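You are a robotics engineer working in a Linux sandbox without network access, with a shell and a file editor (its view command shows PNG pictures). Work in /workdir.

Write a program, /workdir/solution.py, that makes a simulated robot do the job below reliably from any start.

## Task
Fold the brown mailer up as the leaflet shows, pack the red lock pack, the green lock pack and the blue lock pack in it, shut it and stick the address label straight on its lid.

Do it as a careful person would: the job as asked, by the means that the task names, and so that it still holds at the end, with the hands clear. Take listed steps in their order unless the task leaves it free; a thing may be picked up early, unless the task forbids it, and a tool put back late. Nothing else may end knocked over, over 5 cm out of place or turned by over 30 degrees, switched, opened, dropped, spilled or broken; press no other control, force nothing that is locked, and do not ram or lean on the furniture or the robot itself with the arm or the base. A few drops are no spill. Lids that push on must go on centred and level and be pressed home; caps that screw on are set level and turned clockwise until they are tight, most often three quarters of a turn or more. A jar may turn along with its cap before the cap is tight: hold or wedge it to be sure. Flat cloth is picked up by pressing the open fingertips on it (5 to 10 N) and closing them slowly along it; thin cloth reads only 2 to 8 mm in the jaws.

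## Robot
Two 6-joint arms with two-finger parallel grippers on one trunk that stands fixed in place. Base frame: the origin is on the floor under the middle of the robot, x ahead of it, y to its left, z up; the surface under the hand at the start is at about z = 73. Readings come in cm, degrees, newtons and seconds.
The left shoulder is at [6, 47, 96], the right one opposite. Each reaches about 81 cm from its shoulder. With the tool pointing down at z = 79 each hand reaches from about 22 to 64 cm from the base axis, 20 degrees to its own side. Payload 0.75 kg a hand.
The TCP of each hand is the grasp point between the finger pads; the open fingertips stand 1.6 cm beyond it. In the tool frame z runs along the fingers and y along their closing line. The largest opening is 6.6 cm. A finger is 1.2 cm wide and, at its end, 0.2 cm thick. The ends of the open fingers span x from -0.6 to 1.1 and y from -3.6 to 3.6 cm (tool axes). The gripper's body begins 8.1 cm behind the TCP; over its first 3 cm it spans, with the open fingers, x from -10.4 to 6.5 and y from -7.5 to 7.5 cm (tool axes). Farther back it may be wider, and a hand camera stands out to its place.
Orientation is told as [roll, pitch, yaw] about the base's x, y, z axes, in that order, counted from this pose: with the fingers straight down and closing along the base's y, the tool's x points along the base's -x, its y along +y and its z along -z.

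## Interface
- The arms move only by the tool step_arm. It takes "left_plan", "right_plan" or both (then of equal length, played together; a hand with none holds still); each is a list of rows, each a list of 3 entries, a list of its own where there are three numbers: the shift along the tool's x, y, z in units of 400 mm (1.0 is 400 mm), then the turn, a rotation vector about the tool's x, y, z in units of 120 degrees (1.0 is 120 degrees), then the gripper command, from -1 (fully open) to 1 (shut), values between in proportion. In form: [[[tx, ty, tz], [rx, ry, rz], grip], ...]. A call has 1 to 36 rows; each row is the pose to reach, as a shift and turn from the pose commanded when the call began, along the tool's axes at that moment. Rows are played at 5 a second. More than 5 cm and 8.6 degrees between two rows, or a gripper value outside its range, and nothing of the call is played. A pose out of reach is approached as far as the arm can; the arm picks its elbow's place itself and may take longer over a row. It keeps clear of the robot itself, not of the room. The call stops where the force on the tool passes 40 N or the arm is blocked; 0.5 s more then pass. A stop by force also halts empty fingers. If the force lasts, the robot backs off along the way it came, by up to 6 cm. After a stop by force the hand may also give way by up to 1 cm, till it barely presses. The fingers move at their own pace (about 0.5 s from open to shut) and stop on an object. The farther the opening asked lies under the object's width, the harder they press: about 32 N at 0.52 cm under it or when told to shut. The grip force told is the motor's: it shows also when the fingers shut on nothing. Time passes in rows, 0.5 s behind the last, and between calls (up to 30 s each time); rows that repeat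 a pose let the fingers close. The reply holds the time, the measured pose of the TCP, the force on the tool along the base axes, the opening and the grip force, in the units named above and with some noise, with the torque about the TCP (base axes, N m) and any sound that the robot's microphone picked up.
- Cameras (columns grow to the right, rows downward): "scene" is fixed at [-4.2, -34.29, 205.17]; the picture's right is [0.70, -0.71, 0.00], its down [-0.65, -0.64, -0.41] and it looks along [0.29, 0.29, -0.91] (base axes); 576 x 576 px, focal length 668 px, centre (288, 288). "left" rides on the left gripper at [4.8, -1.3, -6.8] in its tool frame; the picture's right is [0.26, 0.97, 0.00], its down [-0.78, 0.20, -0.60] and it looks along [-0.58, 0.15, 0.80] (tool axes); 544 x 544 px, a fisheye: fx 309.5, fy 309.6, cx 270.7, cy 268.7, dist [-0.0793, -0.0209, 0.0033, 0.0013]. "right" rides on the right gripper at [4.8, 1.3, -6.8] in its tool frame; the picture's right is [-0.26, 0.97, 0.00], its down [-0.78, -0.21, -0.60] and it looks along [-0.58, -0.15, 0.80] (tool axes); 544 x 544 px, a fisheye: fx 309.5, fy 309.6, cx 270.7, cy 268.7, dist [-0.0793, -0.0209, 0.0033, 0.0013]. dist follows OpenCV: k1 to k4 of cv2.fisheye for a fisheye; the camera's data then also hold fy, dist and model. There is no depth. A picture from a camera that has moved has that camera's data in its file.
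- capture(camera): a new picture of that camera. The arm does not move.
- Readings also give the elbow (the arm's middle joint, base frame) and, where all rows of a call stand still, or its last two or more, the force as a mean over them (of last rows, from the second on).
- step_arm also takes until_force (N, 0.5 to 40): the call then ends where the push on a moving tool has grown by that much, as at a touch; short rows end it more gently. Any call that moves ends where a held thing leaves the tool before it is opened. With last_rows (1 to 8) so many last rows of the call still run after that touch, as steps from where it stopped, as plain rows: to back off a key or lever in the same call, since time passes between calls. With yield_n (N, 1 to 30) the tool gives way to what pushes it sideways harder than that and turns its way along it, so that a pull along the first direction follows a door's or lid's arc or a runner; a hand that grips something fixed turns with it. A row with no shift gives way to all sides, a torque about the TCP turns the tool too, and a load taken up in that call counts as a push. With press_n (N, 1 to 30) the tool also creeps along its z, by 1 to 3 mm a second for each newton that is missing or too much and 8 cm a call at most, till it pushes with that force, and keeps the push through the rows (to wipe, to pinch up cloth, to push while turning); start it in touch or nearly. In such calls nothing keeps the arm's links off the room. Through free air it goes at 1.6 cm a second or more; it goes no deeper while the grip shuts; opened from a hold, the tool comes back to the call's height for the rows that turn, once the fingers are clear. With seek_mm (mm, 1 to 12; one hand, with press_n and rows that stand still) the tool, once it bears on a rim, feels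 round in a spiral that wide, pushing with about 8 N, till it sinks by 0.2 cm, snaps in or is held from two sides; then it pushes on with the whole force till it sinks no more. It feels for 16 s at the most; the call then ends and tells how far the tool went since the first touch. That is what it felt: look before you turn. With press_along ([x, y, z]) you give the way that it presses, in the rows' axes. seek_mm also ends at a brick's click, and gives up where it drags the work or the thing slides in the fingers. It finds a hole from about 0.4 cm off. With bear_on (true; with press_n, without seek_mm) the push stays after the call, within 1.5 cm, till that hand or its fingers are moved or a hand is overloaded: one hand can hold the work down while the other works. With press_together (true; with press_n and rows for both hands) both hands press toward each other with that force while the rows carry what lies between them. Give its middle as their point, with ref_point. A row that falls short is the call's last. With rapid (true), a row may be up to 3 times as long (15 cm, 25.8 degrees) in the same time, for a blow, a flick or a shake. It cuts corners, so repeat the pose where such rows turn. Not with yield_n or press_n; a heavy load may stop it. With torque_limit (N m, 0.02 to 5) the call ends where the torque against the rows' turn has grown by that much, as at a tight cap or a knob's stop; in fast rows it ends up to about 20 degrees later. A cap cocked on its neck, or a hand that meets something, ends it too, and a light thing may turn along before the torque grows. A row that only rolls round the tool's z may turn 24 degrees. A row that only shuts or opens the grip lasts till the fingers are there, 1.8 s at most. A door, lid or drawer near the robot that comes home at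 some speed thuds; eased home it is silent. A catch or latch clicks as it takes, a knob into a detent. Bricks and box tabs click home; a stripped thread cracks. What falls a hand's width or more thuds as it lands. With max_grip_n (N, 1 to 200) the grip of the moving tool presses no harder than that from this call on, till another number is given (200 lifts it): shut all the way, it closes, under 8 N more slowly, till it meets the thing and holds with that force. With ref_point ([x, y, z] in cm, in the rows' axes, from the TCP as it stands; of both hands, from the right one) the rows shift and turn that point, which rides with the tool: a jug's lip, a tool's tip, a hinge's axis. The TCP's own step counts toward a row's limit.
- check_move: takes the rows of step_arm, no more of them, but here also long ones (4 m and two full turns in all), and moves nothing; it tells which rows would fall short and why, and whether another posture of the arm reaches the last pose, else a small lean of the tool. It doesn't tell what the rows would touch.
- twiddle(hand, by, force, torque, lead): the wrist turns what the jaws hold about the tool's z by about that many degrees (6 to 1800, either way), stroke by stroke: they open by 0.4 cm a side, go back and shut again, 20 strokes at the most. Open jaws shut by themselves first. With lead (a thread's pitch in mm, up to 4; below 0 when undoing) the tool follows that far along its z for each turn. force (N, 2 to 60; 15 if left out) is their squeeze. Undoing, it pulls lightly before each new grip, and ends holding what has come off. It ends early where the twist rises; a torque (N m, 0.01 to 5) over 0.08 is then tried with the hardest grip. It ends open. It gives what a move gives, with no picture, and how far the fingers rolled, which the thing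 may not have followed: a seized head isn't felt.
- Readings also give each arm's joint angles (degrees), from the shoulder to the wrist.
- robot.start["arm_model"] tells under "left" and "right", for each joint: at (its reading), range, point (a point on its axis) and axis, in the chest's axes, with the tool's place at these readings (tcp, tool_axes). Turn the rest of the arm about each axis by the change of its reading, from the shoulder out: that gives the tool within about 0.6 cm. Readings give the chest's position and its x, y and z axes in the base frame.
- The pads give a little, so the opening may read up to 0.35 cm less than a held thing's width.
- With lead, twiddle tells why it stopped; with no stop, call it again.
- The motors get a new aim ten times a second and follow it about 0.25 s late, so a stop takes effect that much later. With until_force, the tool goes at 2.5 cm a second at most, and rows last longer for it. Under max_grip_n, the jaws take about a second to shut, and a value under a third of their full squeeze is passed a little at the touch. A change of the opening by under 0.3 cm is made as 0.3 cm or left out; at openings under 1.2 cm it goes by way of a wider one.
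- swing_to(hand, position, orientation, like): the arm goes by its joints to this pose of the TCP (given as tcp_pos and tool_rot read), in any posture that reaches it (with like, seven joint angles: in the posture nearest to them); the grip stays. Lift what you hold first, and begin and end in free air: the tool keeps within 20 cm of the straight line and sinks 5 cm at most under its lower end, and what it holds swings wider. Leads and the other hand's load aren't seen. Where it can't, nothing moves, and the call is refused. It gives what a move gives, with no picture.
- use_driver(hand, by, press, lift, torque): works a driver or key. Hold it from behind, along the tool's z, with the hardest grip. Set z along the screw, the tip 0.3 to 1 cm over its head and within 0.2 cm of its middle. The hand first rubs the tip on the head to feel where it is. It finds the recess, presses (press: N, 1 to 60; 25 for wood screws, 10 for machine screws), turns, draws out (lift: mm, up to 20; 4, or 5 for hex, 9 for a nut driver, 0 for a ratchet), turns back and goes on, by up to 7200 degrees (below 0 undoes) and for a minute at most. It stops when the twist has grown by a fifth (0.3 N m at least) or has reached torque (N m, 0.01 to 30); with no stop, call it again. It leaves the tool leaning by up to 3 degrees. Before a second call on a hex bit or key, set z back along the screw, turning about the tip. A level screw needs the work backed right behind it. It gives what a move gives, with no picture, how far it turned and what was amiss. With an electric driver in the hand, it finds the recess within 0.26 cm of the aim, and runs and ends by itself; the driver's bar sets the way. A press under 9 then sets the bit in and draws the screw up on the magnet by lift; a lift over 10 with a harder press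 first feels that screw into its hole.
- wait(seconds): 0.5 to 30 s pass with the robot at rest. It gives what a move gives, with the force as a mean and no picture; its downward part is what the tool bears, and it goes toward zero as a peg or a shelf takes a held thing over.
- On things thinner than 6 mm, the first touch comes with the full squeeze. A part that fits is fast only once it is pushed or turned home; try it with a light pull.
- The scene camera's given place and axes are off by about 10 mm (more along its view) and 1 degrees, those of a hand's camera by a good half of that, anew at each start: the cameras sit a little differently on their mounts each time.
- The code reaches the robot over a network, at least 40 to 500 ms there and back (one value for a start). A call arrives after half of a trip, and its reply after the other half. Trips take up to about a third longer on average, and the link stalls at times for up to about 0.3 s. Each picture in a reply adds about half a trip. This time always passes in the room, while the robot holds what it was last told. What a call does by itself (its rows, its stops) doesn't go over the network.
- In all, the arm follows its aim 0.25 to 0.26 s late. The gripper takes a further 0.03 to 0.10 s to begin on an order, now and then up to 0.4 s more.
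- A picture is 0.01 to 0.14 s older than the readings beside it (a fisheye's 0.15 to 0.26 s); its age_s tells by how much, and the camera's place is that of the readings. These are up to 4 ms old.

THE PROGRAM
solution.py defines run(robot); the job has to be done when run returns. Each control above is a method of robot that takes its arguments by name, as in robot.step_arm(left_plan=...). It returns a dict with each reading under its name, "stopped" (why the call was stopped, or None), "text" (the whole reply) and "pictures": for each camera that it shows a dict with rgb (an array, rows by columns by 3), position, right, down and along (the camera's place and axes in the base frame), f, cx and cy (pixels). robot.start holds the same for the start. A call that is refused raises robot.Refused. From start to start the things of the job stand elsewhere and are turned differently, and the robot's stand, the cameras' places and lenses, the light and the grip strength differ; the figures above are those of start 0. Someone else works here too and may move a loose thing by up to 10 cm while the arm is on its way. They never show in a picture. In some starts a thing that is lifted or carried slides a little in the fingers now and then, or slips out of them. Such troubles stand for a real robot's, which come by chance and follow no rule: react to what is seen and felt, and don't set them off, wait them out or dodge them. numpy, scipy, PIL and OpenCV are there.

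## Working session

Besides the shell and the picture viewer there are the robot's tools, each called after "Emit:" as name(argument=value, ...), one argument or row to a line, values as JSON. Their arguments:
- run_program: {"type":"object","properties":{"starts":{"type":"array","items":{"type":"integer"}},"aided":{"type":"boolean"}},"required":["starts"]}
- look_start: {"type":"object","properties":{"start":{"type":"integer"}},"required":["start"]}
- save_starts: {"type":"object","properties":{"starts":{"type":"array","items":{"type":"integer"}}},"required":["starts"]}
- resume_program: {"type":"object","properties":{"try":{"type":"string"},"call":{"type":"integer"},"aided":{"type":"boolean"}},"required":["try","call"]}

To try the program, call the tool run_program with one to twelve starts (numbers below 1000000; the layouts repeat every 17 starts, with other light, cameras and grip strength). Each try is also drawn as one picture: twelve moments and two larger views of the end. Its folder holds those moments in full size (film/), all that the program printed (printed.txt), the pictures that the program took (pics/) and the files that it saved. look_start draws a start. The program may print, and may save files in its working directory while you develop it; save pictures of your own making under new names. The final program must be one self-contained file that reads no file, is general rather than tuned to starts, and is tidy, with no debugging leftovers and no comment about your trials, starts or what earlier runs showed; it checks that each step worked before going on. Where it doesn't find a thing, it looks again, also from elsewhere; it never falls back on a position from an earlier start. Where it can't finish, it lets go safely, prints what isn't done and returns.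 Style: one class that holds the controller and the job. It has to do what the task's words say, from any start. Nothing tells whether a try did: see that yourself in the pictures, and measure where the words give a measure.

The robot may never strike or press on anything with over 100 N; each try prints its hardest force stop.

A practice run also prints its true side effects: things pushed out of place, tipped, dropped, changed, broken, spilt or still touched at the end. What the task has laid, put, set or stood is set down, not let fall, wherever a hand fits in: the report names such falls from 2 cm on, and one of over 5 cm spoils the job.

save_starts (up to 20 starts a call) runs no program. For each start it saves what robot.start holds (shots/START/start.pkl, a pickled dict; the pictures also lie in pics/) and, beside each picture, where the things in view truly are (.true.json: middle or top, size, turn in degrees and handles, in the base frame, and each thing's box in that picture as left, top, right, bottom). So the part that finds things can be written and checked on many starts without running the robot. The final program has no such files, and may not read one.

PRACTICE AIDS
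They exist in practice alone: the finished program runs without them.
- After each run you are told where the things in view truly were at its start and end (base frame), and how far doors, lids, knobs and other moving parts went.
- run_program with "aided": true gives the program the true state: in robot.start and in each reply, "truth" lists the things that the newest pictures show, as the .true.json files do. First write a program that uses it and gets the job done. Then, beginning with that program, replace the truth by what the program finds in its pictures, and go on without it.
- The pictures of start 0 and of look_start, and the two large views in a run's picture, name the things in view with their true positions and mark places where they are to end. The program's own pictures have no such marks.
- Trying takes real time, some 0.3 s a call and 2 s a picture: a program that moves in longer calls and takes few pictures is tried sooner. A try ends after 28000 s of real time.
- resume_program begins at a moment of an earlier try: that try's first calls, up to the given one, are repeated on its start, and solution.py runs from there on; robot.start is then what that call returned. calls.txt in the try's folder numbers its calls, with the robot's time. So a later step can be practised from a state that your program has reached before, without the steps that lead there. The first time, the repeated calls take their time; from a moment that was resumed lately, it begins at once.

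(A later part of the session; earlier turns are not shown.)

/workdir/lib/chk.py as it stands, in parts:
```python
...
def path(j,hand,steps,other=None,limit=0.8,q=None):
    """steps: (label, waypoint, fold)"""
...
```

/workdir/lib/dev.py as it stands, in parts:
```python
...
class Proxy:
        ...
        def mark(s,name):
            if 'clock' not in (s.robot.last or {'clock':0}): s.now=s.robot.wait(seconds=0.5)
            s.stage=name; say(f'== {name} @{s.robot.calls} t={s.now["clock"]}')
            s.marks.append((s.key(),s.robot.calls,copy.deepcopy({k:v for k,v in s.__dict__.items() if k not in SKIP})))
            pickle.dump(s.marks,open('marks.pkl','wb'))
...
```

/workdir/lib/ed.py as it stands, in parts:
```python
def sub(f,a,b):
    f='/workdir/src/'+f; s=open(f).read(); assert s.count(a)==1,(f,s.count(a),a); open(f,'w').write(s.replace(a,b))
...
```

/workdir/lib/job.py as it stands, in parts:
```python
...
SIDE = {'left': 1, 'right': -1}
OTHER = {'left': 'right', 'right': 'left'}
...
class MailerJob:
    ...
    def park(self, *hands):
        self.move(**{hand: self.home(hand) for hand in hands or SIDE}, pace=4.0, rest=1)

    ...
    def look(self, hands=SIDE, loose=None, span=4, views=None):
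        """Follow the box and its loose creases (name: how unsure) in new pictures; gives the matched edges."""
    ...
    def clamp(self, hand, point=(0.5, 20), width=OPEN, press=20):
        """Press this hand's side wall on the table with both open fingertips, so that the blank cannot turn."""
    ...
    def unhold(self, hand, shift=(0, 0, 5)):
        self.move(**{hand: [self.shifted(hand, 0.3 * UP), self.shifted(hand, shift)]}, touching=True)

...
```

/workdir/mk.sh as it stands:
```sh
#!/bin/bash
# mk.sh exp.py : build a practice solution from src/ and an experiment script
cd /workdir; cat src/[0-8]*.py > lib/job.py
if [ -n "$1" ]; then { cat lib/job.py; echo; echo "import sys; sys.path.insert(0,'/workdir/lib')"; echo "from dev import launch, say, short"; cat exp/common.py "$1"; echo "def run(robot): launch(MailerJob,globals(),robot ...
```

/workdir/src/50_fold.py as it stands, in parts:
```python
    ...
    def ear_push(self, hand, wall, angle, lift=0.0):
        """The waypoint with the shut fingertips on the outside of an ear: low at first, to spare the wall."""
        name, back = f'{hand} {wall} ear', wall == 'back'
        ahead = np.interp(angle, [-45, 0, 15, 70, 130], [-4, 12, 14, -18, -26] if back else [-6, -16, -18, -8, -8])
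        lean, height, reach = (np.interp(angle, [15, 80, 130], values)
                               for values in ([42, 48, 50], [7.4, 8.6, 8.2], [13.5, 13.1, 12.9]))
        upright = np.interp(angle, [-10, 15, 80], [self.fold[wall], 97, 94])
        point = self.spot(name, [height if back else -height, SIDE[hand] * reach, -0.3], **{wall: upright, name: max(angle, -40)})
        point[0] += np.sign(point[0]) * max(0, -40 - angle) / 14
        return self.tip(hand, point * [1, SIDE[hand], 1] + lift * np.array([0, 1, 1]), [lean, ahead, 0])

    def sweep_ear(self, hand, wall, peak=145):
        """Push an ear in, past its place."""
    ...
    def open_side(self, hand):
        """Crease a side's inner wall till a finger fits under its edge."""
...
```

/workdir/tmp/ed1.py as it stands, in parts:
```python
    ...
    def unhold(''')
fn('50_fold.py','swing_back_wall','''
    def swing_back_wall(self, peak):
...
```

```bash
cd /workdir && cat src/20_vision.py src/25_things.py src/40_packs.py
```

```text
    # ------------------------------------------------------------------ pictures

    @staticmethod
    def camera_pose(shot):
        axes = np.stack([shot['right'], shot['down'], shot['along']], 1)
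        return frame(Rotation.from_matrix(axes).as_matrix(), shot['position'])

    def picture(self, hand):
        return self.develop(hand, self.robot.capture(camera=hand)['pictures'][hand])

    def develop(self, hand, shot):
        """A view: the picture, its camera's true pose, its colours and what the hands may hide."""
        joints = self.joints(hand, self.camera_pose(shot) @ inverse(self.mount[hand]))
        view = dict(hand=hand, joints=joints, lens=np.array(shot['dist']), rgb=shot['rgb'],
                    focus=np.array([shot['f'], shot['fy']]), centre=np.array([shot['cx'], shot['cy']]))
        self.place_camera(view)
        smooth = np.log(gaussian_filter(shot['rgb'].astype(np.float32), (0.8, 0.8, 0)) + 4)
        view['light'] = smooth.mean(-1)
        view['hidden'] = self.hidden_by_hands(view)
        tint = np.stack([smooth[..., 0] - smooth[..., 2], smooth[..., 0] - smooth[..., 1]], -1)
        if hand not in self.grey:
            self.grey[hand] = self.table_tint(view, tint)
        warm, red = np.moveaxis(tint - self.grey[hand], -1, 0)
        view['warm'], view['red'] = warm, red
        view['card'] = (np.clip((warm - 0.08) / 0.24, 0, 1) * np.clip((0.62 * warm + 0.14 - red) / 0.08, 0, 1)
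                        * np.clip((view['light'] - 2.9) / 0.3, 0, 1))
        return view

    def place_camera(self, view):
        hand = view['hand']
        view['pose'] = self.forward(hand, view['joints'] + self.offset[hand]) @ self.mount[hand] @ self.mount_error[hand]

    def table_tint(self, view, tint):
        """The colour cast of this camera, from the greyer part of what lies on the table."""
        spots = np.array([[x, y, TABLE] for x in range(20, 60) for y in range(-30, 30)])
        pixels = self.project(view, spots)
        clear = (self.sample(view['hidden'], pixels, 1) < 0.5) & (self.sample(view['light'], pixels) > 4.2)
        tints = np.stack([self.sample(tint[..., k], pixels[clear]) for k in range(2)], 1)
        return np.median(tints[tints[:, 0] < np.percentile(tints[:, 0], 10) + 0.15], axis=0)

    @staticmethod
    def project(view, points, pose=None):
        seen = carry(inverse(view['pose'] if pose is None else pose), points)
        radius = np.hypot(seen[..., 0], seen[..., 1]) + 1e-9
        angle = np.arctan2(radius, seen[..., 2])
        near = np.minimum(angle, 1.3)
        bent = near * np.polyval(np.r_[view['lens'][::-1], 1], near * near) + angle - near
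        return view['centre'] + view['focus'] * seen[..., :2] * (bent / radius)[..., None]

    @staticmethod
    def rays(view, pixels):
        """Directions in the base frame along which these pixels look."""
        flat = (np.asarray(pixels, float) - view['centre']) / view['focus']
        bent = np.linalg.norm(flat, axis=-1, keepdims=True) + 1e-9
        angles = np.linspace(0, 1.3, 200)
        angle = np.interp(bent, angles * np.polyval(np.r_[view['lens'][::-1], 1], angles ** 2), angles)
        return np.concatenate([flat / bent * np.sin(angle), np.cos(angle)], -1) @ view['pose'][:3, :3].T

    @staticmethod
    def sample(image, pixels, beyond=0.0):
        return map_coordinates(image, [pixels[..., 1], pixels[..., 0]], order=1, cval=beyond)

    @staticmethod
    def hand_blocks(width, body=True):
        """The corners of the convex blocks that make up a hand, in its tool frame."""
        def block(*levels):
            return np.array([[x, y, z] for xs, ys, z in levels for x in xs for y in ys])

        blocks = []
        for s in (1, -1):
            tip = ((-0.3, 0.8), s * (width / 2 + np.array([0, 0.2])), 1.6)
            root = ((-2.7, 2.7), s * (width / 2 + np.array([0.4, 2.8])), -5.3)
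            slide = ((-2.7, 2.7), s * (width / 2 + np.array([-1.0, 3.6])), -7.8)
            blocks += [block(tip, root), block(root, slide)]
        if body:
            blocks += [block(((-2.5, 2), (-7.6, 7.6), -7.8), ((-2.5, 2), (-7.6, 7.6), -10.6)),
                       block(((2, 6.6), (-3, 3), -6.8), ((2, 6.6), (-3, 3), -10.5)),
                       block(((-11.8, -2), (-2.4, 2.4), -9.2), ((-11.8, -2), (-2.4, 2.4), -14.3)),
                       block(((-3.5, 3.5), (-3.5, 3.5), -10.6), ((-3.5, 3.5), (-3.5, 3.5), -24))]
        return blocks

    def hidden_by_hands(self, view):
        """A mask of what the hands or the robot's platform may cover, and of the picture's dark rim."""
        hand, mask = view['hand'], np.zeros(view['rgb'].shape[:2], np.uint8)
        own = view['pose'] @ inverse(self.mount[hand] @ self.mount_error[hand])
        blocks = [carry(own, block) for block in self.hand_blocks(self.now[hand + '_width'], body=False)]
        blocks += [carry(self.tool(OTHER[hand]), block) for block in self.hand_blocks(self.now[OTHER[hand] + '_width'])]
        blocks += [np.array([[x, y + dy, z] for x in (8, 18) for dy in (0, 10) for z in (77.5, 83.7)])
                   for y in range(-50, 50, 10)]
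        shares = np.linspace(0, 1, 7)[:, None, None, None]
        for block in blocks:
            points = (block[:, None] * shares + block[None] * (1 - shares)).reshape(-1, 3)
            ahead = unit(carry(inverse(view['pose']), points))[:, 2] > 0.25
            if ahead.sum() > 2:
                cv2.fillConvexPoly(mask, cv2.convexHull(self.project(view, points[ahead]).astype(np.int32)), 1)
        rows, columns = np.indices(mask.shape)
        mask[np.hypot(columns - view['centre'][0], rows - view['centre'][1]) > 292] = 1
        return cv2.dilate(mask, np.ones((13, 13), np.uint8)).astype(np.float32)

    # ------------------------------------------------------------------ the mailer in pictures

    def prepare_blank(self):
        """A map of which panel lies where on the flat blank, and sample points along all outlines."""
        self.panel_map = np.full((1280, 1280), -1, np.int16)
        rim = []
        for index, (_, _, _, outline) in enumerate(PANELS.values()):
            outline = np.array(outline, float)
            cv2.fillPoly(self.panel_map, [np.round((outline[:, ::-1] + 32) * 20).astype(np.int32)], index)
            for a, b in zip(outline, np.roll(outline, -1, 0)):
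                length = np.linalg.norm(b - a)
                if length > 1.2:
                    rim += [[index, *(a + (b - a) * share / length), CARD / 2, *(b - a) / length, 0]
                            for share in np.linspace(0.4, length - 0.4, int(length / 0.55))]
        rim = np.array(rim)
        self.rings = [np.array([[*np.add(a, np.subtract(b, a) * share), CARD / 2] for a, b in zip(outline, outline[1:] + outline[:1])
                                for share in (0, 0.25, 0.5, 0.75)]) for *_, outline in PANELS.values()]
        self.rim_panel, self.rim_point, self.rim_along = rim[:, 0].astype(int), rim[:, 1:4], rim[:, 4:]

    @staticmethod
    def panel_poses(box, fold):
        """For each panel, the pose that takes the flat blank's coordinates to where it is."""
        poses = {'base': box}
        for name, (parent, crease, (x, y), _) in list(PANELS.items())[1:]:
            pivot, cross = np.array([x * crease, y * crease, CARD / 2]), np.array([[0, 0, -x], [0, 0, -y], [x, y, 0]])
            rotation = np.eye(3) + sin(fold[name]) * cross + (1 - cos(fold[name])) * cross @ cross
            poses[name] = poses[parent] @ frame(rotation, pivot - rotation @ pivot)
        return np.array(list(poses.values()))

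    def first_hit(self, poses, eye, directions):
        """For each ray, the index of the nearest panel that it meets (-1 for none) and how far off that is."""
        hit, depth = np.full(len(directions), -1), np.full(len(directions), np.inf)
        for index, pose in enumerate(poses):
            start, along = (eye - pose[:3, 3]) @ pose[:3, :3], directions @ pose[:3, :3]
            reach = (CARD / 2 - start[2]) / (along[:, 2] + 1e-9)
            cells = np.clip((start[:2] + reach[:, None] * along[:, :2] + 32) * 20 + 0.5, 0, 1279).astype(int)
            met = (self.panel_map[cells[:, 0], cells[:, 1]] == index) & (reach > 0) & (reach < depth)
            hit[met], depth[met] = index, reach[met]
        return hit, depth

    @staticmethod
    def placed(poses, panels, points):
        return np.einsum('nij,nj->ni', poses[panels, :3, :3], points) + poses[panels, :3, 3]

    def contour(self, view, poses):
        """The card's visible edges: panel, point on the blank, pixel, outward normal, and whether free of card behind."""
        eye, panels = view['pose'][:3, 3], self.rim_panel
        points = self.placed(poses, panels, self.rim_point)
        along = np.einsum('nij,nj->ni', poses[panels, :3, :3], self.rim_along)
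        sight = unit(points - eye)
        across = unit(np.cross(along, sight))
        (one, near), (two, far) = (self.first_hit(poses, eye, unit(sight + s * 0.013 * across)) for s in (1, -1))
        flip = one == panels
        across[flip] *= -1
        beyond, gap = np.where(flip, two, one), np.where(flip, far, near) - np.linalg.norm(points - eye, axis=1)
        normals = poses[:, :3, 2]
        flush = (beyond >= 0) & (np.abs((normals[panels] * normals[beyond]).sum(1)) > 0.93) & (np.abs(gap) < 1.0)
        keep = ((one == panels) != (two == panels)) & ~flush & (gap > -0.8)
        flat = self.rim_point + np.sign((normals[panels] * across).sum(1))[:, None] * [0, 0, CARD / 2]
        points = self.placed(poses, panels, flat)
        pixels = self.project(view, points)
        tangent = unit(self.project(view, points + 0.05 * along) - pixels)
        normal = tangent[:, ::-1] * [1, -1]
        normal *= np.sign(((self.project(view, points + 0.05 * across) - pixels) * normal).sum(1))[:, None]
        keep &= self.sample(view['hidden'], pixels, 1) < 0.5
        return panels[keep], flat[keep], pixels[keep], normal[keep], beyond[keep] < 0

    def match_edges(self, view, poses, reach):
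        """Where the picture shows each predicted edge, searched along its normal."""
        panels, flat, pixels, normal, free = self.contour(view, poses)
        steps = np.arange(-reach - 4, reach + 4.1, 0.5)
        line = pixels[:, None] + steps[:, None] * normal[:, None]
        card, light = self.sample(view['card'], line), self.sample(view['light'], line)
        covered = self.sample(view['hidden'], line, 1) > 0.5
        outline = 0.5 * (card[:, :-16] - card[:, 16:]) * 0.5 + 0.4 * (card[:, 4:-12] - card[:, 12:-4])
        outline += 0.35 * (card[:, 6:-10] - card[:, 10:-6])
        inner = np.minimum(np.abs(light[:, 6:-10] - light[:, 10:-6]) * 4, 1) * np.minimum(card[:, 2:-14], card[:, 14:-2])
        score = np.where(free[:, None], outline, inner) * ~covered[:, 8:-8]
        best = (score * (1 - 0.4 * (steps[8:-8] / reach) ** 2)).argmax(1)
        found = score[np.arange(len(best)), best] > np.where(free, 0.4, 0.25)
        return dict(panels=panels, flat=flat, normal=normal, free=free, found=found,
                    pixels=pixels + steps[8:-8][best][:, None] * normal)

    def track(self, views, box, fold, loose=None, box_spread=3.0, camera_spread=(0.3, 0.08), reaches=(16, 10, 6, 4, 3)):
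        """Fit the box's place, the loose creases (name: spread) and a small error of each camera to the edges.

        Gives the box, the creases, the cameras' poses and the last matches, with how far off each is.
        """
        loose = loose or {}
        spread = np.r_[box_spread * np.array([1, 1, 4]), list(loose.values()),
                       np.tile(np.repeat(camera_spread, 3), len(views))]

        def unpack(x):
            x = x * spread
            angles = {**fold, **{name: fold[name] + change for name, change in zip(loose, x[3:])}}
            errors = x[3 + len(loose):].reshape(-1, 6)
            cameras = [view['pose'] @ frame(turn(e[:3]), e[3:]) for view, e in zip(views, errors)]
            return box @ frame(turn([0, 0, x[2]]), [x[0], x[1], 0]), angles, cameras

        def misses(x):
            place, angles, cameras = unpack(x)
            poses = self.panel_poses(place, angles)
            return np.concatenate([((self.project(view, self.placed(poses, m['panels'], m['flat']), camera)
                                     - m['pixels']) * m['normal']).sum(1)
                                   for view, camera, m in zip(views, cameras, matches)])

        x = np.zeros(len(spread))
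        for reach in reaches:
            place, angles, cameras = unpack(x)
            poses = self.panel_poses(place, angles)
            matches = [self.match_edges({**view, 'pose': camera}, poses, reach) for view, camera in zip(views, cameras)]
            edges = {key: np.concatenate([m[key] for m in matches]) for key in ('panels', 'free', 'found')}
            miss = misses(x)
            slope = np.stack([(misses(x + 1e-3 * step) - miss) * 1e3 for step in np.eye(len(x))], 1)
            scale, step = max(1.0, reach / 4), np.zeros(len(x))
            for _ in range(8):
                weight = edges['found'] * np.where(edges['free'], 1, 0.4) / (1 + ((miss + slope @ step) / scale) ** 2)
                weighted = slope.T * weight / (3 * scale) ** 2
                step = -np.linalg.solve(weighted @ slope + np.eye(len(x)), weighted @ miss + x)
            x = x + step
        edges['miss'] = np.abs(misses(x))
        edges['good'] = edges['found'] & (edges['miss'] < 2)
        return (*unpack(x), edges)

    def search(self, views, fold, around, span, turns, grain):
        """The place of the box, within a span of a guess, that best covers the brown in the views."""
        poses, probes = self.panel_poses(around, fold), []
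        for view in views:
            panels, flat, pixels, normal, free = self.contour({**view, 'hidden': 0 * view['hidden']}, poses)
            take = np.flatnonzero(free)[::max(1, free.sum() // 70)]
            points = self.placed(poses, panels[take], flat[take])
            depth = np.linalg.norm(points - view['pose'][:3, 3], axis=1, keepdims=True)
            outward = unit(self.rays(view, pixels[take] + 2 * normal[take]) - self.rays(view, pixels[take]))
            inside, outside = (carry(inverse(around), points + s * outward * (0.6 * grain + 0.01 * depth)) for s in (-1, 1))
            evidence = np.where(view['hidden'] > 0.5, 0, 2 * view['card'] - 1)
            probes.append((view, gaussian_filter(evidence, 2), inside, outside))
        steps = np.arange(-span, span + 0.01, grain)
        shifts = np.array([[x, y, 0] for x in steps for y in steps])
        best, most = around, -np.inf
        for yaw in turns:
            turned, score = around @ frame(turn([0, 0, yaw])), 0
            for view, evidence, inside, outside in probes:
                card, clear = (self.sample(evidence, self.project(view, carry(turned, points) + shifts[:, None]))
                               for points in (inside, outside))
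                score = score + (card + np.minimum(card, -clear)).sum(1)
            if score.max() > most:
                best, most = frame(None, shifts[score.argmax()]) @ turned, score.max()
        return best

    def cover(self, views, box, fold):
        """How many more brown pixels than others the mailer would cover in these views."""
        points = [carry(pose, ring) for pose, ring in zip(self.panel_poses(box, fold), self.rings)]
        ends, total = np.cumsum([len(ring) for ring in self.rings])[:-1], 0.0
        for view in views:
            mask = np.zeros(view['card'].shape, np.uint8)
            for ring in np.split(np.round(self.project(view, np.concatenate(points)) * 4).astype(np.int32), ends):
                cv2.fillPoly(mask, [ring], 1, shift=2)
            total += ((2 * view['card'] - 1) * (1 - view['hidden']))[mask > 0].sum()
        return total

    def scan(self, views, box, fold, name):
        """The angle of a crease that suits the outline in the views best; in doubt, the nearest to the expected one."""
        angles = np.r_[fold[name], np.arange(-40, 126, 5.0)]
        covers = [self.cover(views, box, {**fold, name: angle}) - 4 * abs(angle - fold[name]) for angle in angles]
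        return angles[np.argmax(covers)]

    # ------------------------------------------------------------------ calibration

    def calibrate(self):
        """Find the flat blank, and from views of it the joints' offsets and the cameras' seats."""
        stations = (([33, 17, 92], [0, 10, 0]), ([31, 14, 85], [0, 0, -45]), ([32, 13, 85], [32, 0, 0]),
                    ([33, 17, 85], [25, 0, 90]), ([31, 18, 85], [0, 0, 75]))
        views = []
        for point, angles in stations:
            self.move(**{hand: self.tip(hand, np.subtract(point, TABLE * UP), angles, OPEN, place=FLOOR)
                         for hand in SIDE}, pace=4.0, rest=2)
            views += [self.picture(hand) for hand in SIDE]
        if not self.adjust(views):
            raise Failed('the flat mailer was not found')
        return views

    def adjust(self, views):
        self.box = self.search(views[:2], self.fold, on_table(28, 0, 5), 18, range(-48, 49, 6), 2.0)
        sightings = []
        for view in views:
            start = self.search([view], self.fold, self.box, 3, range(-9, 10, 3), 0.75)
            _, _, (camera,), edges = self.track([view], start, self.fold, box_spread=1e-3, camera_spread=(3, 1),
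                                                reaches=(24, 20, 14, 9, 6, 4, 3))
            if edges['good'].sum() > max(40, 0.4 * len(edges['good'])):
                sightings.append((view, inverse(start) @ camera))
        spread = np.tile([1, 1, 1, 2.5, 1.5, 1.5, 0.5, 0.5, 0.5, 0.35, 0.35, 0.35], 2)

        def misses(x):
            self.box, found = on_table(*x[:3]), []
            for hand, values in zip(SIDE, x[3:].reshape(2, 12)):
                self.offset[hand], self.mount_error[hand] = values[:6], frame(turn(values[6:9]), values[9:])
            for view, seen in sightings:
                self.place_camera(view)
                error = view['pose'] @ inverse(self.box @ seen)
                below = np.r_[view['pose'][:2, 3] + 6 * view['pose'][:2, 2], TABLE]
                found += [*(carry(error, below) - below) / 0.1, *turn_of(error[:3, :3]) / 0.4]
            return np.r_[found, x[3:] / spread]

        fit = least_squares(misses, np.r_[self.box[:2, 3], heading(self.box), np.zeros(24)], loss='soft_l1')
        errors = np.linalg.norm(misses(fit.x)[:-24].reshape(-1, 6), axis=1)
        return all(sum(view['hand'] == hand and error < 5 for (view, _), error in zip(sightings, errors)) >= 4
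                   for hand in SIDE)


    # ------------------------------------------------------------------ packs and label in pictures

    @staticmethod
    def paint(view, colour):
        """Where the picture shows a pack's colour."""
        warm, red = view['warm'], view['red']
        mask = {'red': (red > 0.7) & (warm > 0.7), 'green': (red < -0.4) & (warm - red > 0.1),
                'blue': (warm < -0.55) & (warm - red < -0.25)}[colour]
        mask = (mask & (view['hidden'] < 0.5) & (view['light'] > 2.6)).astype(np.uint8)
        return cv2.morphologyEx(mask, cv2.MORPH_OPEN, np.ones((2, 2), np.uint8), anchor=(0, 0)) & mask

    def on_level(self, view, pixels, height):
        """The points that these pixels show, if they lie this high over the table."""
        eye, rays = view['pose'][:3, 3], self.rays(view, pixels)
        return eye + rays * ((TABLE + height - eye[2]) / np.minimum(rays[..., 2:], -1e-3))

    def see_pack(self, view, colour, level=0.0):
        """A pack's pose from its outline and how well that is seen, or None."""
        pixels = np.argwhere(self.paint(view, colour))[:, ::-1]
        spots = self.on_level(view, pixels, level + 1.5)
        near = (spots[:, 0] > 14) & (spots[:, 0] < 72) & (spots[:, 1] > -28) & (spots[:, 1] < 44)
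        pixels, spots, found = pixels[near], spots[near], []
        while len(pixels) > 40 and len(found) < 3:
            part = np.linalg.norm(spots - np.median(spots[np.linalg.norm(spots - spots[0], axis=1) < 9], 0), axis=1) < 7
            part[0] = True
            if part.sum() > 40:
                found.append(self.fit_pack(view, pixels[part], spots[part].mean(0), level))
            pixels, spots = pixels[~part], spots[~part]
        return max((sight for sight in found if sight[1] > 0), key=lambda sight: sight[1], default=None)

    def fit_pack(self, view, pixels, middle, level):
        def filled(points):
            hull = cv2.convexHull(np.round(points * 8).astype(np.int32))
            return cv2.fillConvexPoly(np.zeros(view['hidden'].shape, np.uint8), hull, 1, shift=3)

        def pose(x):
            return frame(turn([0, 0, x[2]]), [x[0], x[1], TABLE + level])

        def outline(x):
            return self.project(view, carry(pose(x), corners(PACK)))

        seen, clear = filled(pixels), view['hidden'] < 0.5
        rim = np.argwhere(seen > cv2.erode(seen, np.ones((3, 3), np.uint8)))[::2, ::-1]
        free = self.sample(cv2.dilate(view['hidden'], np.ones((7, 7), np.uint8)), rim) < 0.5

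        def misses(x):
            miss = outside(outline(x), rim)
            return np.r_[np.where(free, miss, np.maximum(miss, 0)), 0.3 * (x[:2] - middle[:2])]

        x = min((least_squares(misses, [*middle[:2], yaw], loss='soft_l1', x_scale=[1, 1, 15], max_nfev=20)
                 for yaw in (0, 60, 120)), key=lambda fit: fit.cost).x
        model = filled(outline(x))
        overlap = (seen & model)[clear].sum() / max(1, (seen | model)[clear].sum())
        shown = model[clear].sum() / max(1, model.sum())
        return pose(x), (overlap > 0.78 and shown > 0.5) * overlap * shown ** 3 * np.sqrt(model.sum())

    def see_packs(self, views, colours=COLOURS):
        """Note the best sighting of each pack in these views; gives the colours that were seen."""
        seen = []
        for colour in colours:
            sights = [sight for sight in (self.see_pack(view, colour) for view in views) if sight]
            if sights:
                self.packs[colour] = max(sights, key=lambda sight: sight[1])[0]
                seen.append(colour)
        return seen

    # ------------------------------------------------------------------ handling the packs

    def pack_grasp(self, pack, yaw, pitch, height=0.0, width=OPEN):
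        return self.tip('left', [0, 0, 0.7 + height], [0, pitch, yaw], width, place=pack)

    def choose_grasp(self, pack, goals):
        """The grasp (yaw, pitch) and the first of the goals that the left hand reaches with it."""
        def cost(place, yaw, pitch):
            pose = self.pack_grasp(place, yaw, pitch)[0]
            x, y, z = carry(pose, np.concatenate(self.hand_blocks(OPEN))).T
            leaflet = np.minimum(x - 60 - 0.3 * (z - TABLE), min(27, place[1, 3]) - y).max()
            return self.strain('left', pose) + 0.3 * max(0, leaflet)

        grasps = [(yaw, pitch) for pitch in (0, 12, -12, 25, -25, 35, -35) for yaw in (0, 180)]
        costs = {grasp: cost(pack, *grasp) + abs(grasp[1]) / 200 for grasp in grasps}
        options = []
        for goal in goals:
            for grasp in sorted(grasps, key=costs.get)[:6]:
                options.append((costs[grasp] + cost(goal, *grasp), grasp, goal))
                if options[-1][0] < 0.3:
                    return options[-1][1:]
        return min(options, key=lambda option: option[0])[1:]

    def pick(self, colour, goals):
        """Take up a pack so that it can be set on one of the goals; gives the grasp and that goal."""
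        for _ in range(3):
            grasp, goal = self.choose_grasp(self.packs[colour], goals)
            before = self.packs[colour]
            self.move(left=self.pack_grasp(before, *grasp, 8), pace=4.0, rest=2)
            sight = self.see_pack(self.picture('left'), colour, before[2, 3] - TABLE)
            if sight is None:
                self.find_packs([colour])
                continue
            pack = sight[0] if sight[0][:3, 0] @ before[:3, 0] > 0 else sight[0] @ frame(turn([0, 0, 180]))
            self.packs[colour] = pack
            if np.max(np.divide(apart(pack, before), [2, 15])) > 1:
                continue
            self.go(left=self.pack_grasp(pack, *grasp, 2.2))
            self.move(left=self.pack_grasp(pack, *grasp), pace=1.5)
            self.grip('left', 3.5)
            held = abs(self.now['left_width'] - PACK[1]) < 0.6
            if held and self.move(left=self.pack_grasp(pack, *grasp, 3, 3.5), touching=True):
                return grasp, goal
            self.grip('left', OPEN)
            self.rise('left', 6)
        raise Failed(f'the {colour} pack could not be picked up')

    def set_down(self, colour, grasp, goal, width=OPEN):
        """Lower the held pack on its goal and let go."""
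        done = (self.go(left=self.pack_grasp(goal, *grasp, 2.6, 3.5))
                and self.move(left=self.pack_grasp(goal, *grasp, -0.1, 3.5), pace=1.0, touching=True))
        self.grip('left', width)
        self.packs[colour] = goal
        self.rise('left', 7)
        return done

    def find_packs(self, colours=COLOURS):
        """Look over the table with the left hand till these packs have been seen."""
        missing = list(colours)
        for point, angles in (([38, 20, 20], [0, 10, 0]), ([50, 18, 18], [0, 15, 0]), ([30, 24, 16], [0, 0, 0]),
                              ([44, 24, 20], [10, -3, 70]), ([36, 4, 24], [10, 10, 0])):
            self.move(left=self.tip('left', point, angles, OPEN, place=FLOOR), pace=4.0, rest=2)
            seen = self.see_packs([self.picture('left')], missing)
            missing = [colour for colour in missing if colour not in seen]
            if not missing:
                return
        raise Failed(f'the {missing[0]} pack was not found')

    def clearance(self, place, zones, colour):
        """The gap between a pack at this place and the zones, and that between its grasp and the other packs."""
        rim = carry(place, [[x, y, 0] for x in np.linspace(-3.6, 3.6, 5) for y in (-2.4, 0, 2.4)])
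        wide = np.r_[rim, carry(place, [[x, y, 0] for x in (-1.2, 1.2) for y in (-4.0, 4.0)])]
        others = [carry(pack, corners(PACK + [0, 1.5, 0])) for name, pack in self.packs.items() if name != colour]
        return (min(outside(zone, rim).min() for zone in zones),
                min(outside(other, wide).min() for other in others))

    def parking_spots(self, colour, zones):
        """Places for a pack outside the zones, the farthest into the table's far left corner first."""
        spots = []
        for yaw in (0, 90):
            depth = PACK[yaw // 90] / 2
            for x in np.arange(59.5 - depth, 24, -1.0):
                for y in np.arange(self.leftmost, -5, -1.0):
                    spot = on_table(x, y, yaw)
                    if min(self.clearance(spot, zones, colour)) > 0.2:
                        spots.append(spot)
        spots.sort(key=lambda spot: -spot[1, 3] - 0.5 * spot[0, 3])
        piles = [frame(None, PACK[2] * UP) @ pack for name, pack in self.packs.items()
                 if name != colour and self.clearance(pack, zones, name)[0] > -0.5 and not self.covered(name)]
        return [spot @ frame(turn([0, 0, yaw])) for spot in spots[:8] or piles for yaw in (0, 180)]

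    def covered(self, colour):
        """Whether another pack lies on this one."""
        gaps = [pack[:3, 3] - self.packs[colour][:3, 3] for pack in self.packs.values()]
        return any(gap[2] > 1 and np.hypot(*gap[:2]) < 5 for gap in gaps)

    def make_room(self, zones):
        """Carry the packs that lie in these zones to free places."""
        for _ in range(8):
            crowding = [colour for colour in COLOURS if self.clearance(self.packs[colour], zones, colour)[0] < -0.5]
            if not crowding:
                return
            colour = max(crowding, key=lambda name: self.packs[name][0, 3])
            spots = self.parking_spots(colour, zones)
            if not spots:
                raise Failed(f'there is no room to put the {colour} pack aside')
            if not self.set_down(colour, *self.pick(colour, spots)):
                self.find_packs([colour])
        raise Failed('the packs could not be put aside')

    @staticmethod
    def work_zones(line):
        """What the blank and the hands sweep while it is folded with its middle on this y."""
        return [np.array([[x, y] for x in xs for y in (-40, line + reach)])
                for xs, reach in (((10, 51.5), 24.5), ((22, 50.5), 33), ((10, 58), 9))]
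```

```bash
cd /workdir && for f in exp/common.py exp/e18.py exp/e21.py exp/e23.py exp/e24.py exp/e25.py exp/e26.py lib/dev.py lib/ed.py lib/chk.py tmp/p9.py lib/view.py; do echo "### $f"; cat $f; done
```

```text
### exp/common.py
def true_line(j):
    l=j.truth['address label']; lab=on_table(*l['centre'][:2],l['yaw']+90)
    return max(-9,carry(lab,corners([12,12,7])+[3.9,0,0])[:,1].max()+24)
### exp/e18.py
def script(j):
    V=j.calibrate(); say(j.see_packs([v for v in V if v['hand']=='left'])); j.mark('cal')
    j.leftmost=max(p[1,3] for p in j.packs.values()); j.line=min(1,j.leftmost-19.5); say('line',j.line)
    j.find_packs(); j.make_room(j.work_zones(j.line)); j.park(); j.look(); j.mark('room')
    j.bring(27.7,{h:(9,12) for h in SIDE}); j.mark('placed')
    j.open_wing(); j.mark('wing')
    j.swing_back_wall(72,((0.2,5),(0,0,-90))); j.look(loose={'back':15,'left wing':8,'lid':4}); j.peek('scene'); j.mark('half')
### exp/e21.py
def script(j):
    S={h:(1,18.5) for h in SIDE}
    if j.stage=='wing':
        j.clamp('right'); j.swing_back_wall(95); j.unhold('right'); j.park(); j.look(loose={'back':15,'left wing':8,'lid':4}); j.mark('half')
    if j.stage=='half':
        j.bring(37.5,S); j.look(loose={'back':10}); j.mark('half2')
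    if j.stage=='half2':
        for k in range(4):
            peak=j.fold['front']+j.roll_up('right',j.box@frame(turn([0,0,-90])),(3.2,12.2),6.3,40,pitch=12,gap=0.4)
            j.fold['front']=max(j.fold['front'],0.5*(peak-13)); j.park('right'); j.look(loose={'front':8,'back':5})
            if j.fold['front']>11: break
        j.mark('front0')
    if j.stage=='front0':
        j.hold('left',(2.5,2.5),(26,5,-78),15); j.sweep_front_wall(150); j.unhold('left',(0,4,10)); j.park(); j.look(loose={'front':15,'back':5}); j.peek('scene'); j.mark('front'); assert j.fold['front']>60
    if j.stage=='front':
        j.clamp('right'); j.swing_back_wall(153); j.unhold('right'); j.park(); j.look(loose={'back':15,'left wing':8,'lid':4,'front':5}); j.mark('back')
### exp/e23.py
def script(j):
    if j.stage=='back':
        for h in SIDE: j.open_side(h)
        j.mark('caught')
    if j.stage=='caught':
        for h in SIDE:
            j.clamp(OTHER[h],(-1.2,14.0),4.8); j.sweep_ear(h,'front'); j.sweep_ear(h,'back'); j.unhold(OTHER[h],(0,0,12)); j.park()
            j.look(loose={f'{h} front ear':15,f'{h} back ear':15,'front':5,'back':5,'left inner':4,'right inner':4}); j.mark(h+' ears')
    h='right'; o='left'
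    if j.stage=='right ears':
        j.hold(o,(-1,1.5),(18,-6,-90),15,above=10); j.raise_side(h); j.unhold(o,(0,0,10)); j.park(o); j.peek(o); j.mark('over')
    for a in [(5.8,5.6,3,4.6),(5.9,3.9,0,3.9),(6.9,2.8,0,2.8),(7.8,2.3,0,1.8),(8.4,2.3,0,1.0)]:
        j.move(**{h:j.claw(h,*a)},pace=1,touching=True); j.where(h,-1,a); j.peek(h)
    j.grip(h,0.3); j.where(h,-1); j.peek(h,o,tag='shut'); j.mark('pinched')
### exp/e24.py
def script(j):
    h='right'; o='left'
    def C(y,z,lean,w,f=1): return j.tip(h,[-0.3,y,z],[lean,-3,180-0.4*max(0,lean)*(y>12)],w,f)
    if j.stage=='right ears':
        j.hold(o,(-1,4),(18,-6,-90),15,above=10); j.where(o)
        rest=j.fold[h+' inner']
        def arc(angle, reach, drop): return C(16.3+reach*cos(angle),CARD/2+reach*sin(angle)-drop,14,5)
        drop=min(1.3,6.25*sin(rest)-0.6)
        j.go(**{h:[arc(rest,7.4,d) for d in (-4,drop+1.15*sin(rest))]})
        j.move(**{h:[arc(a,5.5,drop-0.3*sin(a)) for a in np.arange(rest,60,6)]},pace=0.8,touching=True); j.where(h,1); j.peek(h)
        for a in [(16.4,2.0,14,4.5)]+[(9.33+7.2*cos(a),0.15+7.2*sin(a),14,w) for a,w in ((26,5),(40,6),(55,6.6),(70,6.6),(85,6.6),(100,6.6),(113,6.6))]:
            j.move(**{h:C(*a)},pace=1,touching=True); j.where(h,1,np.round(a,1)); j.peek(h)
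        j.mark('over')
    for a in [(6.5,6.8,14,0,1),(6.2,7.4,0,0,-1),(6.2,7.5,0,6.6,-1),(5.6,5.8,0,6.2,-1),(5.4,5.2,0,4.3,-1),(5.9,3.9,0,3.8,-1),(6.9,2.8,0,2.8,-1),(8.4,2.3,0,1,-1)]:
        j.move(**{h:C(*a)},pace=1,touching=True,rest=2); j.where(h,a[-1],a); j.peek(h)
    j.grip(h,0.3); j.where(h,-1); j.peek(h,o,'scene',tag='shut'); j.mark('pinched')
### exp/e25.py
def overbend(j,hand,at,sign,goal,hold):
    angle=goal
    for k in range(5):
        j.move(**{hand:at(angle)},pace=1,touching=True)
        x,_,z=j.tip_at(hand,-1); got=np.degrees(np.arctan2(z-CARD/2,sign*x-5.9)); say('  cmd',round(angle),'got',round(got,1),j.now[hand+'_contact_force'])
        if got>goal-1.5: break
        angle=min(goal+18,angle+goal-got)
    j.peek(hand,OTHER[hand]); j.now=j.robot.wait(seconds=hold); j.peek(hand,OTHER[hand])
    return angle
def fork2(j,angle,x,y=7,z=0,w=OPEN):
    return j.tip('left', j.spot('back', angle, [x,y,z]), [np.interp(angle,[100,128],[58,44]), 0, np.interp(angle, [0, 36, 130], [0, 40, 85])], w, finger=-1)
def script(j):
    if j.stage=='front0':
        j.hold('left',(2.5,2.5),(26,5,-78),15)
        rest = j.fold['front']
        drop = min(1.3, 6.3 * sin(rest) - 0.6)
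        j.go(right=[j.front_hook(rest, 7.0, down, OPEN) for down in (-4, drop + 0.7 * sin(rest))])
        j.play([{'right': (j.sent['right'], 3.0)}], max_grip_n=4)
        width = j.now['right_width']
        reach = 7.1 - (OPEN - width) / 2
        way = [j.front_hook(angle, reach, drop - 0.6 * max(0, sin(angle) - sin(rest)), width) for angle in np.arange(rest + 2, 58, 5)]
        j.move(right=[(pose, 3.0, force) for pose, _, force in way], pace=0.8, touching=True)
        j.move(right=[j.front_hook(angle, 5.0, width=3.0) for angle in np.linspace(72, 140, 8)], pace=1.0, touching=True, max_grip_n=200)
        a=overbend(j,'right',lambda a:j.front_hook(a,5.0,width=3.0),-1,146,30)
        j.move(right=[j.front_hook(angle, 5.0, width=3.0) for angle in np.linspace(a, 70, 7)] + [j.front_hook(70, 5, -6, 3.0)], pace=1.5, touching=True)
        j.peek('right')
        j.fold['front']=88
        j.unhold('left',(0,4,10)); j.park(); j.look(loose={'front':15,'back':5,'left front ear':15,'right front ear':15}); j.mark('front')
    if j.stage=='front':
        j.clamp('right'); rest=j.fold['back']; x=18.2
        j.go(left=[j.fork(rest, [x, 17, z]) for z in (2, -2.0)])
        way = [j.fork(rest, [x, 8.5, -2.0])]+[fork2(j,a,x) for a in np.linspace(max(30,rest+5),130,12)]
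        j.move(left=way, pace=1.2, touching=True); j.peek('left','scene')
        j.move(left=[fork2(j,132,14,w=5.5),fork2(j,135,11.2,w=4.0)], pace=1.0, touching=True); j.where('left',-1); j.peek('left','scene')
        j.move(left=fork2(j,142,11.2,w=2.4), pace=1.0, touching=True); j.where('left',-1); j.peek('left','scene')
        a=overbend(j,'left',lambda a:fork2(j,a,11.2,w=2.4),1,146,10); j.peek('scene')
        j.move(left=[fork2(j,138,11.2,w=4),fork2(j,125,12.5,w=5.5),fork2(j,110,16)]+[fork2(j,b,17) for b in (100,90,80,72)]+[fork2(j,72,17,18)],pace=2,touching=True); j.peek('scene','left')
        j.fold['back']=88
        j.unhold('right'); j.park(); j.look(loose={'back':15,'left wing':8,'lid':4,'front':5,'left back ear':15,'right back ear':15}); j.mark('back')
### exp/e26.py
def script(j):
    if j.stage=='front':
        j.fold['left front ear']=j.fold['right front ear']=-20
        j.clamp('right'); j.set_back_wall(); j.peek('left')
        j.fold['left back ear']=j.fold['right back ear']=-15
        j.unhold('right'); j.park(); j.look(loose={'back':8,'left wing':8,'lid':8,'front':5,'left back ear':15,'right back ear':15,'left front ear':8,'right front ear':8}); j.peek('scene'); j.mark('back')
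### lib/dev.py
"""Practice harness: logging, truth, resuming."""
import pickle, glob, copy, builtins, time, traceback, numpy as np
from scipy.spatial.transform import Rotation
np.set_printoptions(precision=2,suppress=True,linewidth=200)
def say(*a):
    with open('out.txt','a') as f: builtins.print(*a,file=f)
SKIP=('at','watch','wanted','truth','trace','robot','now','panel_map','rim_panel','rim_point','rim_along','rings','log','marks')
SHORT={'front wall':'front','back wall':'back','tuck flap':'tuck','lid wing':'wing','outer wall':'outer','wall top':'top','inner wall':'inner'}
def short(n):
    n=n.replace('brown mailer ','')
    for k,v in SHORT.items(): n=n.replace(k,v)
    return n
class Proxy:
    def __init__(s,r): s.r=r; s.start=r.start; s.Refused=r.Refused; s.calls=0; s.last=None; s.job=None
    def __getattr__(s,k):
        f=getattr(s.r,k)
        def g(**kw):
            o=f(**kw); s.calls+=1; s.last=o
            if 'clock' in o: s.reading=o
            for t in o.get('truth') or []: s.job.truth[short(t['name'])]=t
            if k!='capture':
                extra=[l[:170] for l in o['text'].split('\n') if l.strip() and not l.startswith(('clock','left_','right_','chest','left joints','right joints','stops so'))]
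                if extra and k!='check_move': say(f'   !{s.calls} [{o.get("clock")}]',*extra)
            return o
        return g
def harness(Job,G):
    class Dev(Job):
        def __init__(s,robot):
            p=Proxy(robot); p.job=s; s.truth={}; s.log=[]; s.trace=[]; s.marks=[]; s.stage=None; s.verbose=False; s.wanted=[]; s.watch=None
            if robot.start.get('clock',0)>0:
                s.robot=p; s.now=robot.start; s.prepare_blank(); key=s.key(); best=None
                for f in sorted(glob.glob('/workdir/runs/*/marks.pkl')):
                    for k,calls,st in pickle.load(open(f,'rb')):
                        d=np.abs(k-key).max()
                        if best is None or d<=best[0]+1e-9: best=(d,calls,st,f)
                s.force={h:np.zeros(3) for h in G['SIDE']}; s.bend={h:np.zeros(6) for h in G['SIDE']}; s.__dict__.update(best[2]); p.calls=best[1]; say('resumed',round(best[0],2),best[3][14:-10],s.stage)
            else: super().__init__(p)
            for t in robot.start.get('truth') or []: s.truth[short(t['name'])]=t
        def play(s,rows,**kw):
            if s.verbose:
                cmd={}
                for h in rows[0]:
                    q=s.joints(h); cmd[h]=[]
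                    for r in rows: q=s.solve(h,r[h][0],q); cmd[h].append(q)
            ok=super().play(rows,**kw)
            s.check(rows)
            if s.watch: s.watch()
            if s.verbose: s.trace.append(dict(ok=ok,cmd=cmd,q={h:s.joints(h) for h in cmd},aim=dict(s.aim),sag=dict(s.sag),slack=dict(s.slack),F={h:s.now[h+'_contact_force']+s.now[h+'_torque'] for h in cmd}))
            return ok
        def lead(s,hand,pose,force):
            c=super().lead(hand,pose,force); s.wanted.append((hand,pose,G['apart'](s.aimed(hand),pose))); return c
        def check(s,rows):
            worst={}; n=len(rows[0])
            for i,(h,p,(d,a)) in enumerate(s.wanted):
                w=rows[min(i//n,len(rows)-1)][h][1]; B=s.hand_blocks(w); P=G['carry'](p,np.concatenate(B)); body=P[np.concatenate(B)[:,2]<0]
                for k,v in (('reach',d+a/5-0.15),('table',73.5-body[:,2].min()),('platform',np.minimum(19.5-P[:,0],85.2-P[:,2]).max()),('leaflet',np.minimum(P[:,0]-60.5-0.3*(P[:,2]-73),20-P[:,1]).max())):
                    if v>0: worst[h[0]+' '+k]=round(float(max(v,worst.get(h[0]+' '+k,0))),1)
            if worst: say(f'   ?{s.robot.calls}',worst)
            s.wanted=[]
        def key(s): return np.r_[s.now['clock'],s.now['left_tcp_pos'],s.now['right_tcp_pos'],s.now['left_tool_rot'],s.now['right_tool_rot']]
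        def mark(s,name):
            if 'clock' not in (s.robot.last or {'clock':0}): s.now=s.robot.wait(seconds=0.5)
            s.stage=name; say(f'== {name} @{s.robot.calls} t={s.now["clock"]}')
            s.marks.append((s.key(),s.robot.calls,copy.deepcopy({k:v for k,v in s.__dict__.items() if k not in SKIP})))
            pickle.dump(s.marks,open('marks.pkl','wb'))
        def picture(s,hand,tag=''):
            o=s.robot.capture(camera=hand); shot=o['pictures'][hand]
            s.log.append(dict(cam=hand,tag=tag or s.stage,pic=shot,truth=o.get('truth'),now={k:v for k,v in s.now.items() if k not in('pictures','truth','arm_model','text')},
                state=copy.deepcopy({k:v for k,v in s.__dict__.items() if k not in SKIP})))
            return s.develop(hand,shot) if hand!='scene' else None
        def peek(s,*cams,tag=''):
            fresh={}
            for c in cams:
                s.picture(c,tag); fresh.update({short(t['name']):t for t in s.log[-1]['truth'] or []})
            b=s.truth['brown mailer']
            say(f'  pic{len(s.log)-1} {tag}:',', '.join(f"{k.replace('right ','R').replace('left ','L')} {t['now']:.0f}" for k,t in fresh.items() if 'now' in t and (abs(t['now'])>0.5)),'| box',*b['centre'],b['yaw']+90,'tilt',b['tilt'])
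        def look(s,hands=('left','right'),loose=None,span=4,views=None):
            n=len(s.log); e=super().look(hands,loose,span,views); b=s.truth.get('brown mailer'); T={}
            for x in s.log[n:]: T.update({short(t['name']):t.get('now') for t in x['truth'] or []})
            err=np.r_[s.box[:2,3]-b['centre'][:2],G['heading'](s.box)-b['yaw']-90].round(1) if b and 'brown mailer' in T else ''
            say(f'  look{len(s.log)-1}',s.box[:2,3].round(1),round(G['heading'](s.box),1),'err',err,f"good {e['good'].sum()}/{len(e['good'])}",*[f"{k.replace('right ','R').replace('left ','L')} {s.fold[k]:.0f}/{T.get(k) if T.get(k) is None else round(T[k])}" for k in loose or {}])
            return e
        def true_box(s):
            b=s.truth['brown mailer']; s.box=G['on_table'](*b['centre'][:2],b['yaw']+90)
        def where(s,h,finger=0,tag=''):
            d=s.tool(h)[:3,3]-s.aimed(h)[:3,3]
            say(f'  {tag} {h[0]} tip',s.tip_at(h,finger).round(2),'miss',d.round(2),'F',np.round(s.now[h+'_contact_force']),'w',s.now[h+'_width'])
        def finish(s):
            pickle.dump(s.log,open('log.pkl','wb')); pickle.dump(s.trace,open('trace.pkl','wb')); say(f'end @{s.robot.calls} t={s.now["clock"]}')
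    return Dev
def launch(Job,G,robot,script):
    j=harness(Job,G)(robot)
    try: script(j)
    except Exception: say(traceback.format_exc()[-1500:])
    finally: j.finish()
def offline(Job,e):
    """A job object in the state of a logged picture."""
    j=Job.__new__(Job); j.prepare_blank(); j.__dict__.update(copy.deepcopy(e['state'])); j.now=e['now']; return j
### lib/ed.py
def sub(f,a,b):
    f='/workdir/src/'+f; s=open(f).read(); assert s.count(a)==1,(f,s.count(a),a); open(f,'w').write(s.replace(a,b))
def fn(f,name,new):
    """replace a whole method"""
    import re
    f='/workdir/src/'+f; s=open(f).read()
    m=re.search(r'(    @staticmethod\n)?    def '+name+r'\(.*?(?=\n    def |\n    @|\n    # ---|\Z)',s,re.S); assert m,name
    open(f,'w').write(s[:m.start()]+(new.strip('\n')+'\n' if new else '')+s[m.end()+(0 if new else 1):])
### lib/chk.py
"""Offline reach and clearance checks."""
import sys; sys.path.insert(0,'/workdir/lib')
import numpy as np, importlib, job, dev, view
from job import *
np.set_printoptions(precision=1,suppress=True,linewidth=200)
def make(x=28,y=-4.5,yaw=0,run=26):
    j=dev.offline(MailerJob,view.log(run)[0]); j.box=on_table(x,y,yaw); j.fold=dict.fromkeys(NAMES,0.0); j.line=y; return j
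def panel_points(j):
    g=np.argwhere(j.panel_map[::6,::6]>=0); idx=j.panel_map[::6,::6][g[:,0],g[:,1]].astype(int)
    return idx,np.c_[g*6/20-32,np.full(len(g),0.15)]
def hulls(w): return [ConvexHull(b).equations for b in MailerJob.hand_blocks(w)]
BN=['f+','s+','f-','s-','rail','fish','d405','wrist']
def clear(j,pose,w,fold,box=None,limit=1.0):
    idx,P=panel_points(j); W=j.placed(j.panel_poses(j.box if box is None else box,fold),idx,P); T=carry(inverse(pose),W); out={}
    for n,H in zip(BN,hulls(w)):
        d=(T@H[:,:3].T+H[:,3]).max(1)-0.15
        for k in np.unique(idx[d<limit]):
            out[f"{n}:{NAMES[k].replace('right ','R').replace('left ','L')}"]=round(float(d[idx==k].min()),1)
    return out
def hand_gap(a,wa,b,wb):
    pts=[]
    for B in MailerJob.hand_blocks(wa):
        s=np.linspace(0,1,6)[:,None,None,None]; pts.append((B[:,None]*s+B[None]*(1-s)).reshape(-1,3))
    T=carry(inverse(b)@a,np.concatenate(pts))
    return min((T@H[:,:3].T+H[:,3]).max(1).min() for H in hulls(wb))
def path(j,hand,steps,other=None,limit=0.8,q=None):
    """steps: (label, waypoint, fold)"""
    last=j.home(hand)[0]
    if q is None: q=j.solve(hand,last,np.array([45,15,85,0,80,45.0]))
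    for label,(pose,w,*_),fold in steps:
        q=j.solve(hand,pose)
        last=pose; d,a=apart(j.forward(hand,q),pose)
        B=np.concatenate(j.hand_blocks(w)); P=carry(pose,B)
        plat=np.maximum(P[:,0]-18,P[:,2]-83.7).min()
        print(f"{label:>8} reach {d+a/5:.1f} q {q.round().astype(int)} table {P[B[:,2]<0,2].min()-73:.1f} plat {plat:.1f} xmax {P[:,0].max():.0f}",
              f"hands {hand_gap(pose,w,other[0],other[1]):.1f}" if other else '',clear(j,pose,w,{**j.fold,**fold},limit=limit))
    return q
_C={}
def cloud(j,folds,skip=()):
    idx,P=panel_points(j); keep=~np.isin(idx,[NAMES.index(n) for n in skip])
    W=np.concatenate([j.placed(j.panel_poses(j.box,{**j.fold,**f}),idx[keep],P[keep]) for f in folds])
    return W[W[:,2]>73.6]
def gap(W,pose,w):
    w=round(w,1)
    if w not in _C: _C[w]=hulls(w)
    T=carry(inverse(pose),W); T=T[(np.abs(T[:,1])<11)&(T[:,2]<4)&(T[:,0]<9)]
    return min((T@H[:,:3].T+H[:,3]).max(1).min() for H in _C[w])-0.15 if len(T) else 9
def low(pose,w):
    B=np.concatenate(MailerJob.hand_blocks(w)); return carry(pose,B[B[:,2]<0])[:,2].min()-73
### tmp/p9.py
import sys; sys.path.insert(0,'/workdir/lib')
from chk import *
j=make(37.8,1)
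j.fold.update({'front':89,'back':93,'lid':-30,'left wing':8,'left front ear':-20,'right front ear':-20,'left back ear':-43,'right back ear':-43,'left inner':22,'right inner':22})
for h in ('left','right'):
  o=OTHER[h]; hold=j.tip(o,[-1.2,14,0.3],[10,0,-90],4.8); path(j,o,[('clamp',hold,{})])
  for w in ('front','back'):
    n=f'{h} {w} ear'; r=j.fold[n]; print(n)
    path(j,h,[(f'{a}',j.ear_push(h,w,a,l),{n:max(a,r)}) for a,l in ((r-25,5),(r-25,0),(-20,0),(15,0),(50,0),(90,0),(120,0),(145,0))],hold,limit=0.3)
    j.fold[n]=80
### lib/view.py
import pickle,sys,glob,numpy as np,cv2
from PIL import Image, ImageDraw
def rundir(n=None):
    return sorted(glob.glob('/workdir/runs/*'))[-1] if n is None else glob.glob(f'/workdir/runs/{int(n):03d}_*')[0]
def log(n=None): return pickle.load(open(rundir(n)+'/log.pkl','rb'))
def sheet(ims,cols=4,size=None,names=None,out='/workdir/tmp/a.png'):
    size=size or 1600//cols
    t=[]
    for i,im in enumerate(ims):
        sc=size/max(im.shape[:2])
        a=cv2.resize(np.ascontiguousarray(im),None,fx=sc,fy=sc,interpolation=cv2.INTER_AREA if sc<1 else cv2.INTER_CUBIC)
        c=np.zeros((size if im.shape[0]>=im.shape[1] else a.shape[0],size,3),np.uint8); c[:min(size,a.shape[0]),:min(size,a.shape[1])]=a[:size,:size]
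        cv2.putText(c,str(names[i] if names else i),(3,14),0,0.5,(255,255,0),1); t.append(c)
    H=max(x.shape[0] for x in t); t=[np.pad(x,((0,H-x.shape[0]),(0,0),(0,0))) for x in t]
    while len(t)%cols: t.append(np.zeros_like(t[0]))
    Image.fromarray(np.vstack([np.hstack(t[i:i+cols]) for i in range(0,len(t),cols)])).save(out)
def up(e,gamma=1):
    im=e['pic']['rgb']; im=im if e['cam']=='scene' else im[::-1,::-1]
    return im if gamma==1 else (255*(im/255.)**gamma).astype(np.uint8)
if __name__=='__main__':
    a=sys.argv[1:]
    L=log(None if not a or a[0]=='-' else a[0])
    idx=eval(a[1]) if len(a)>1 else range(len(L))
    cols=int(a[2]) if len(a)>2 else 4
    size=int(a[3]) if len(a)>3 else None
    sheet([up(L[i],0.75) for i in idx],cols,size,names=[f"{i} {L[i]['cam']} {L[i]['tag']}" for i in idx])
```

```bash
cd /workdir && python3 - <<'E'
import sys; sys.path.insert(0,'lib')
from ed import *
sub('50_fold.py','[-4, 12, 14, -18, -26]','[-4, 12, 14, -16, -20]')
sub('50_fold.py','[42, 48, 50]','[44, 48, 49]')
E
cat > exp/e27.py <<'E'
def script(j):
    if j.stage=='back':
        for h in SIDE: j.open_side(h)
        j.mark('caught')
    if j.stage=='caught':
        for h in SIDE:
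            j.clamp(OTHER[h],(-1.2,14.0),4.8); j.sweep_ear(h,'front'); j.sweep_ear(h,'back'); j.unhold(OTHER[h],(0,0,12)); j.park()
            j.look(loose={f'{h} front ear':15,f'{h} back ear':15,'front':5,'back':5,'lid':5,'left inner':4,'right inner':4}); j.mark(h+' ears')
E
./mk.sh exp/e27.py
```

```text
(no output)
```

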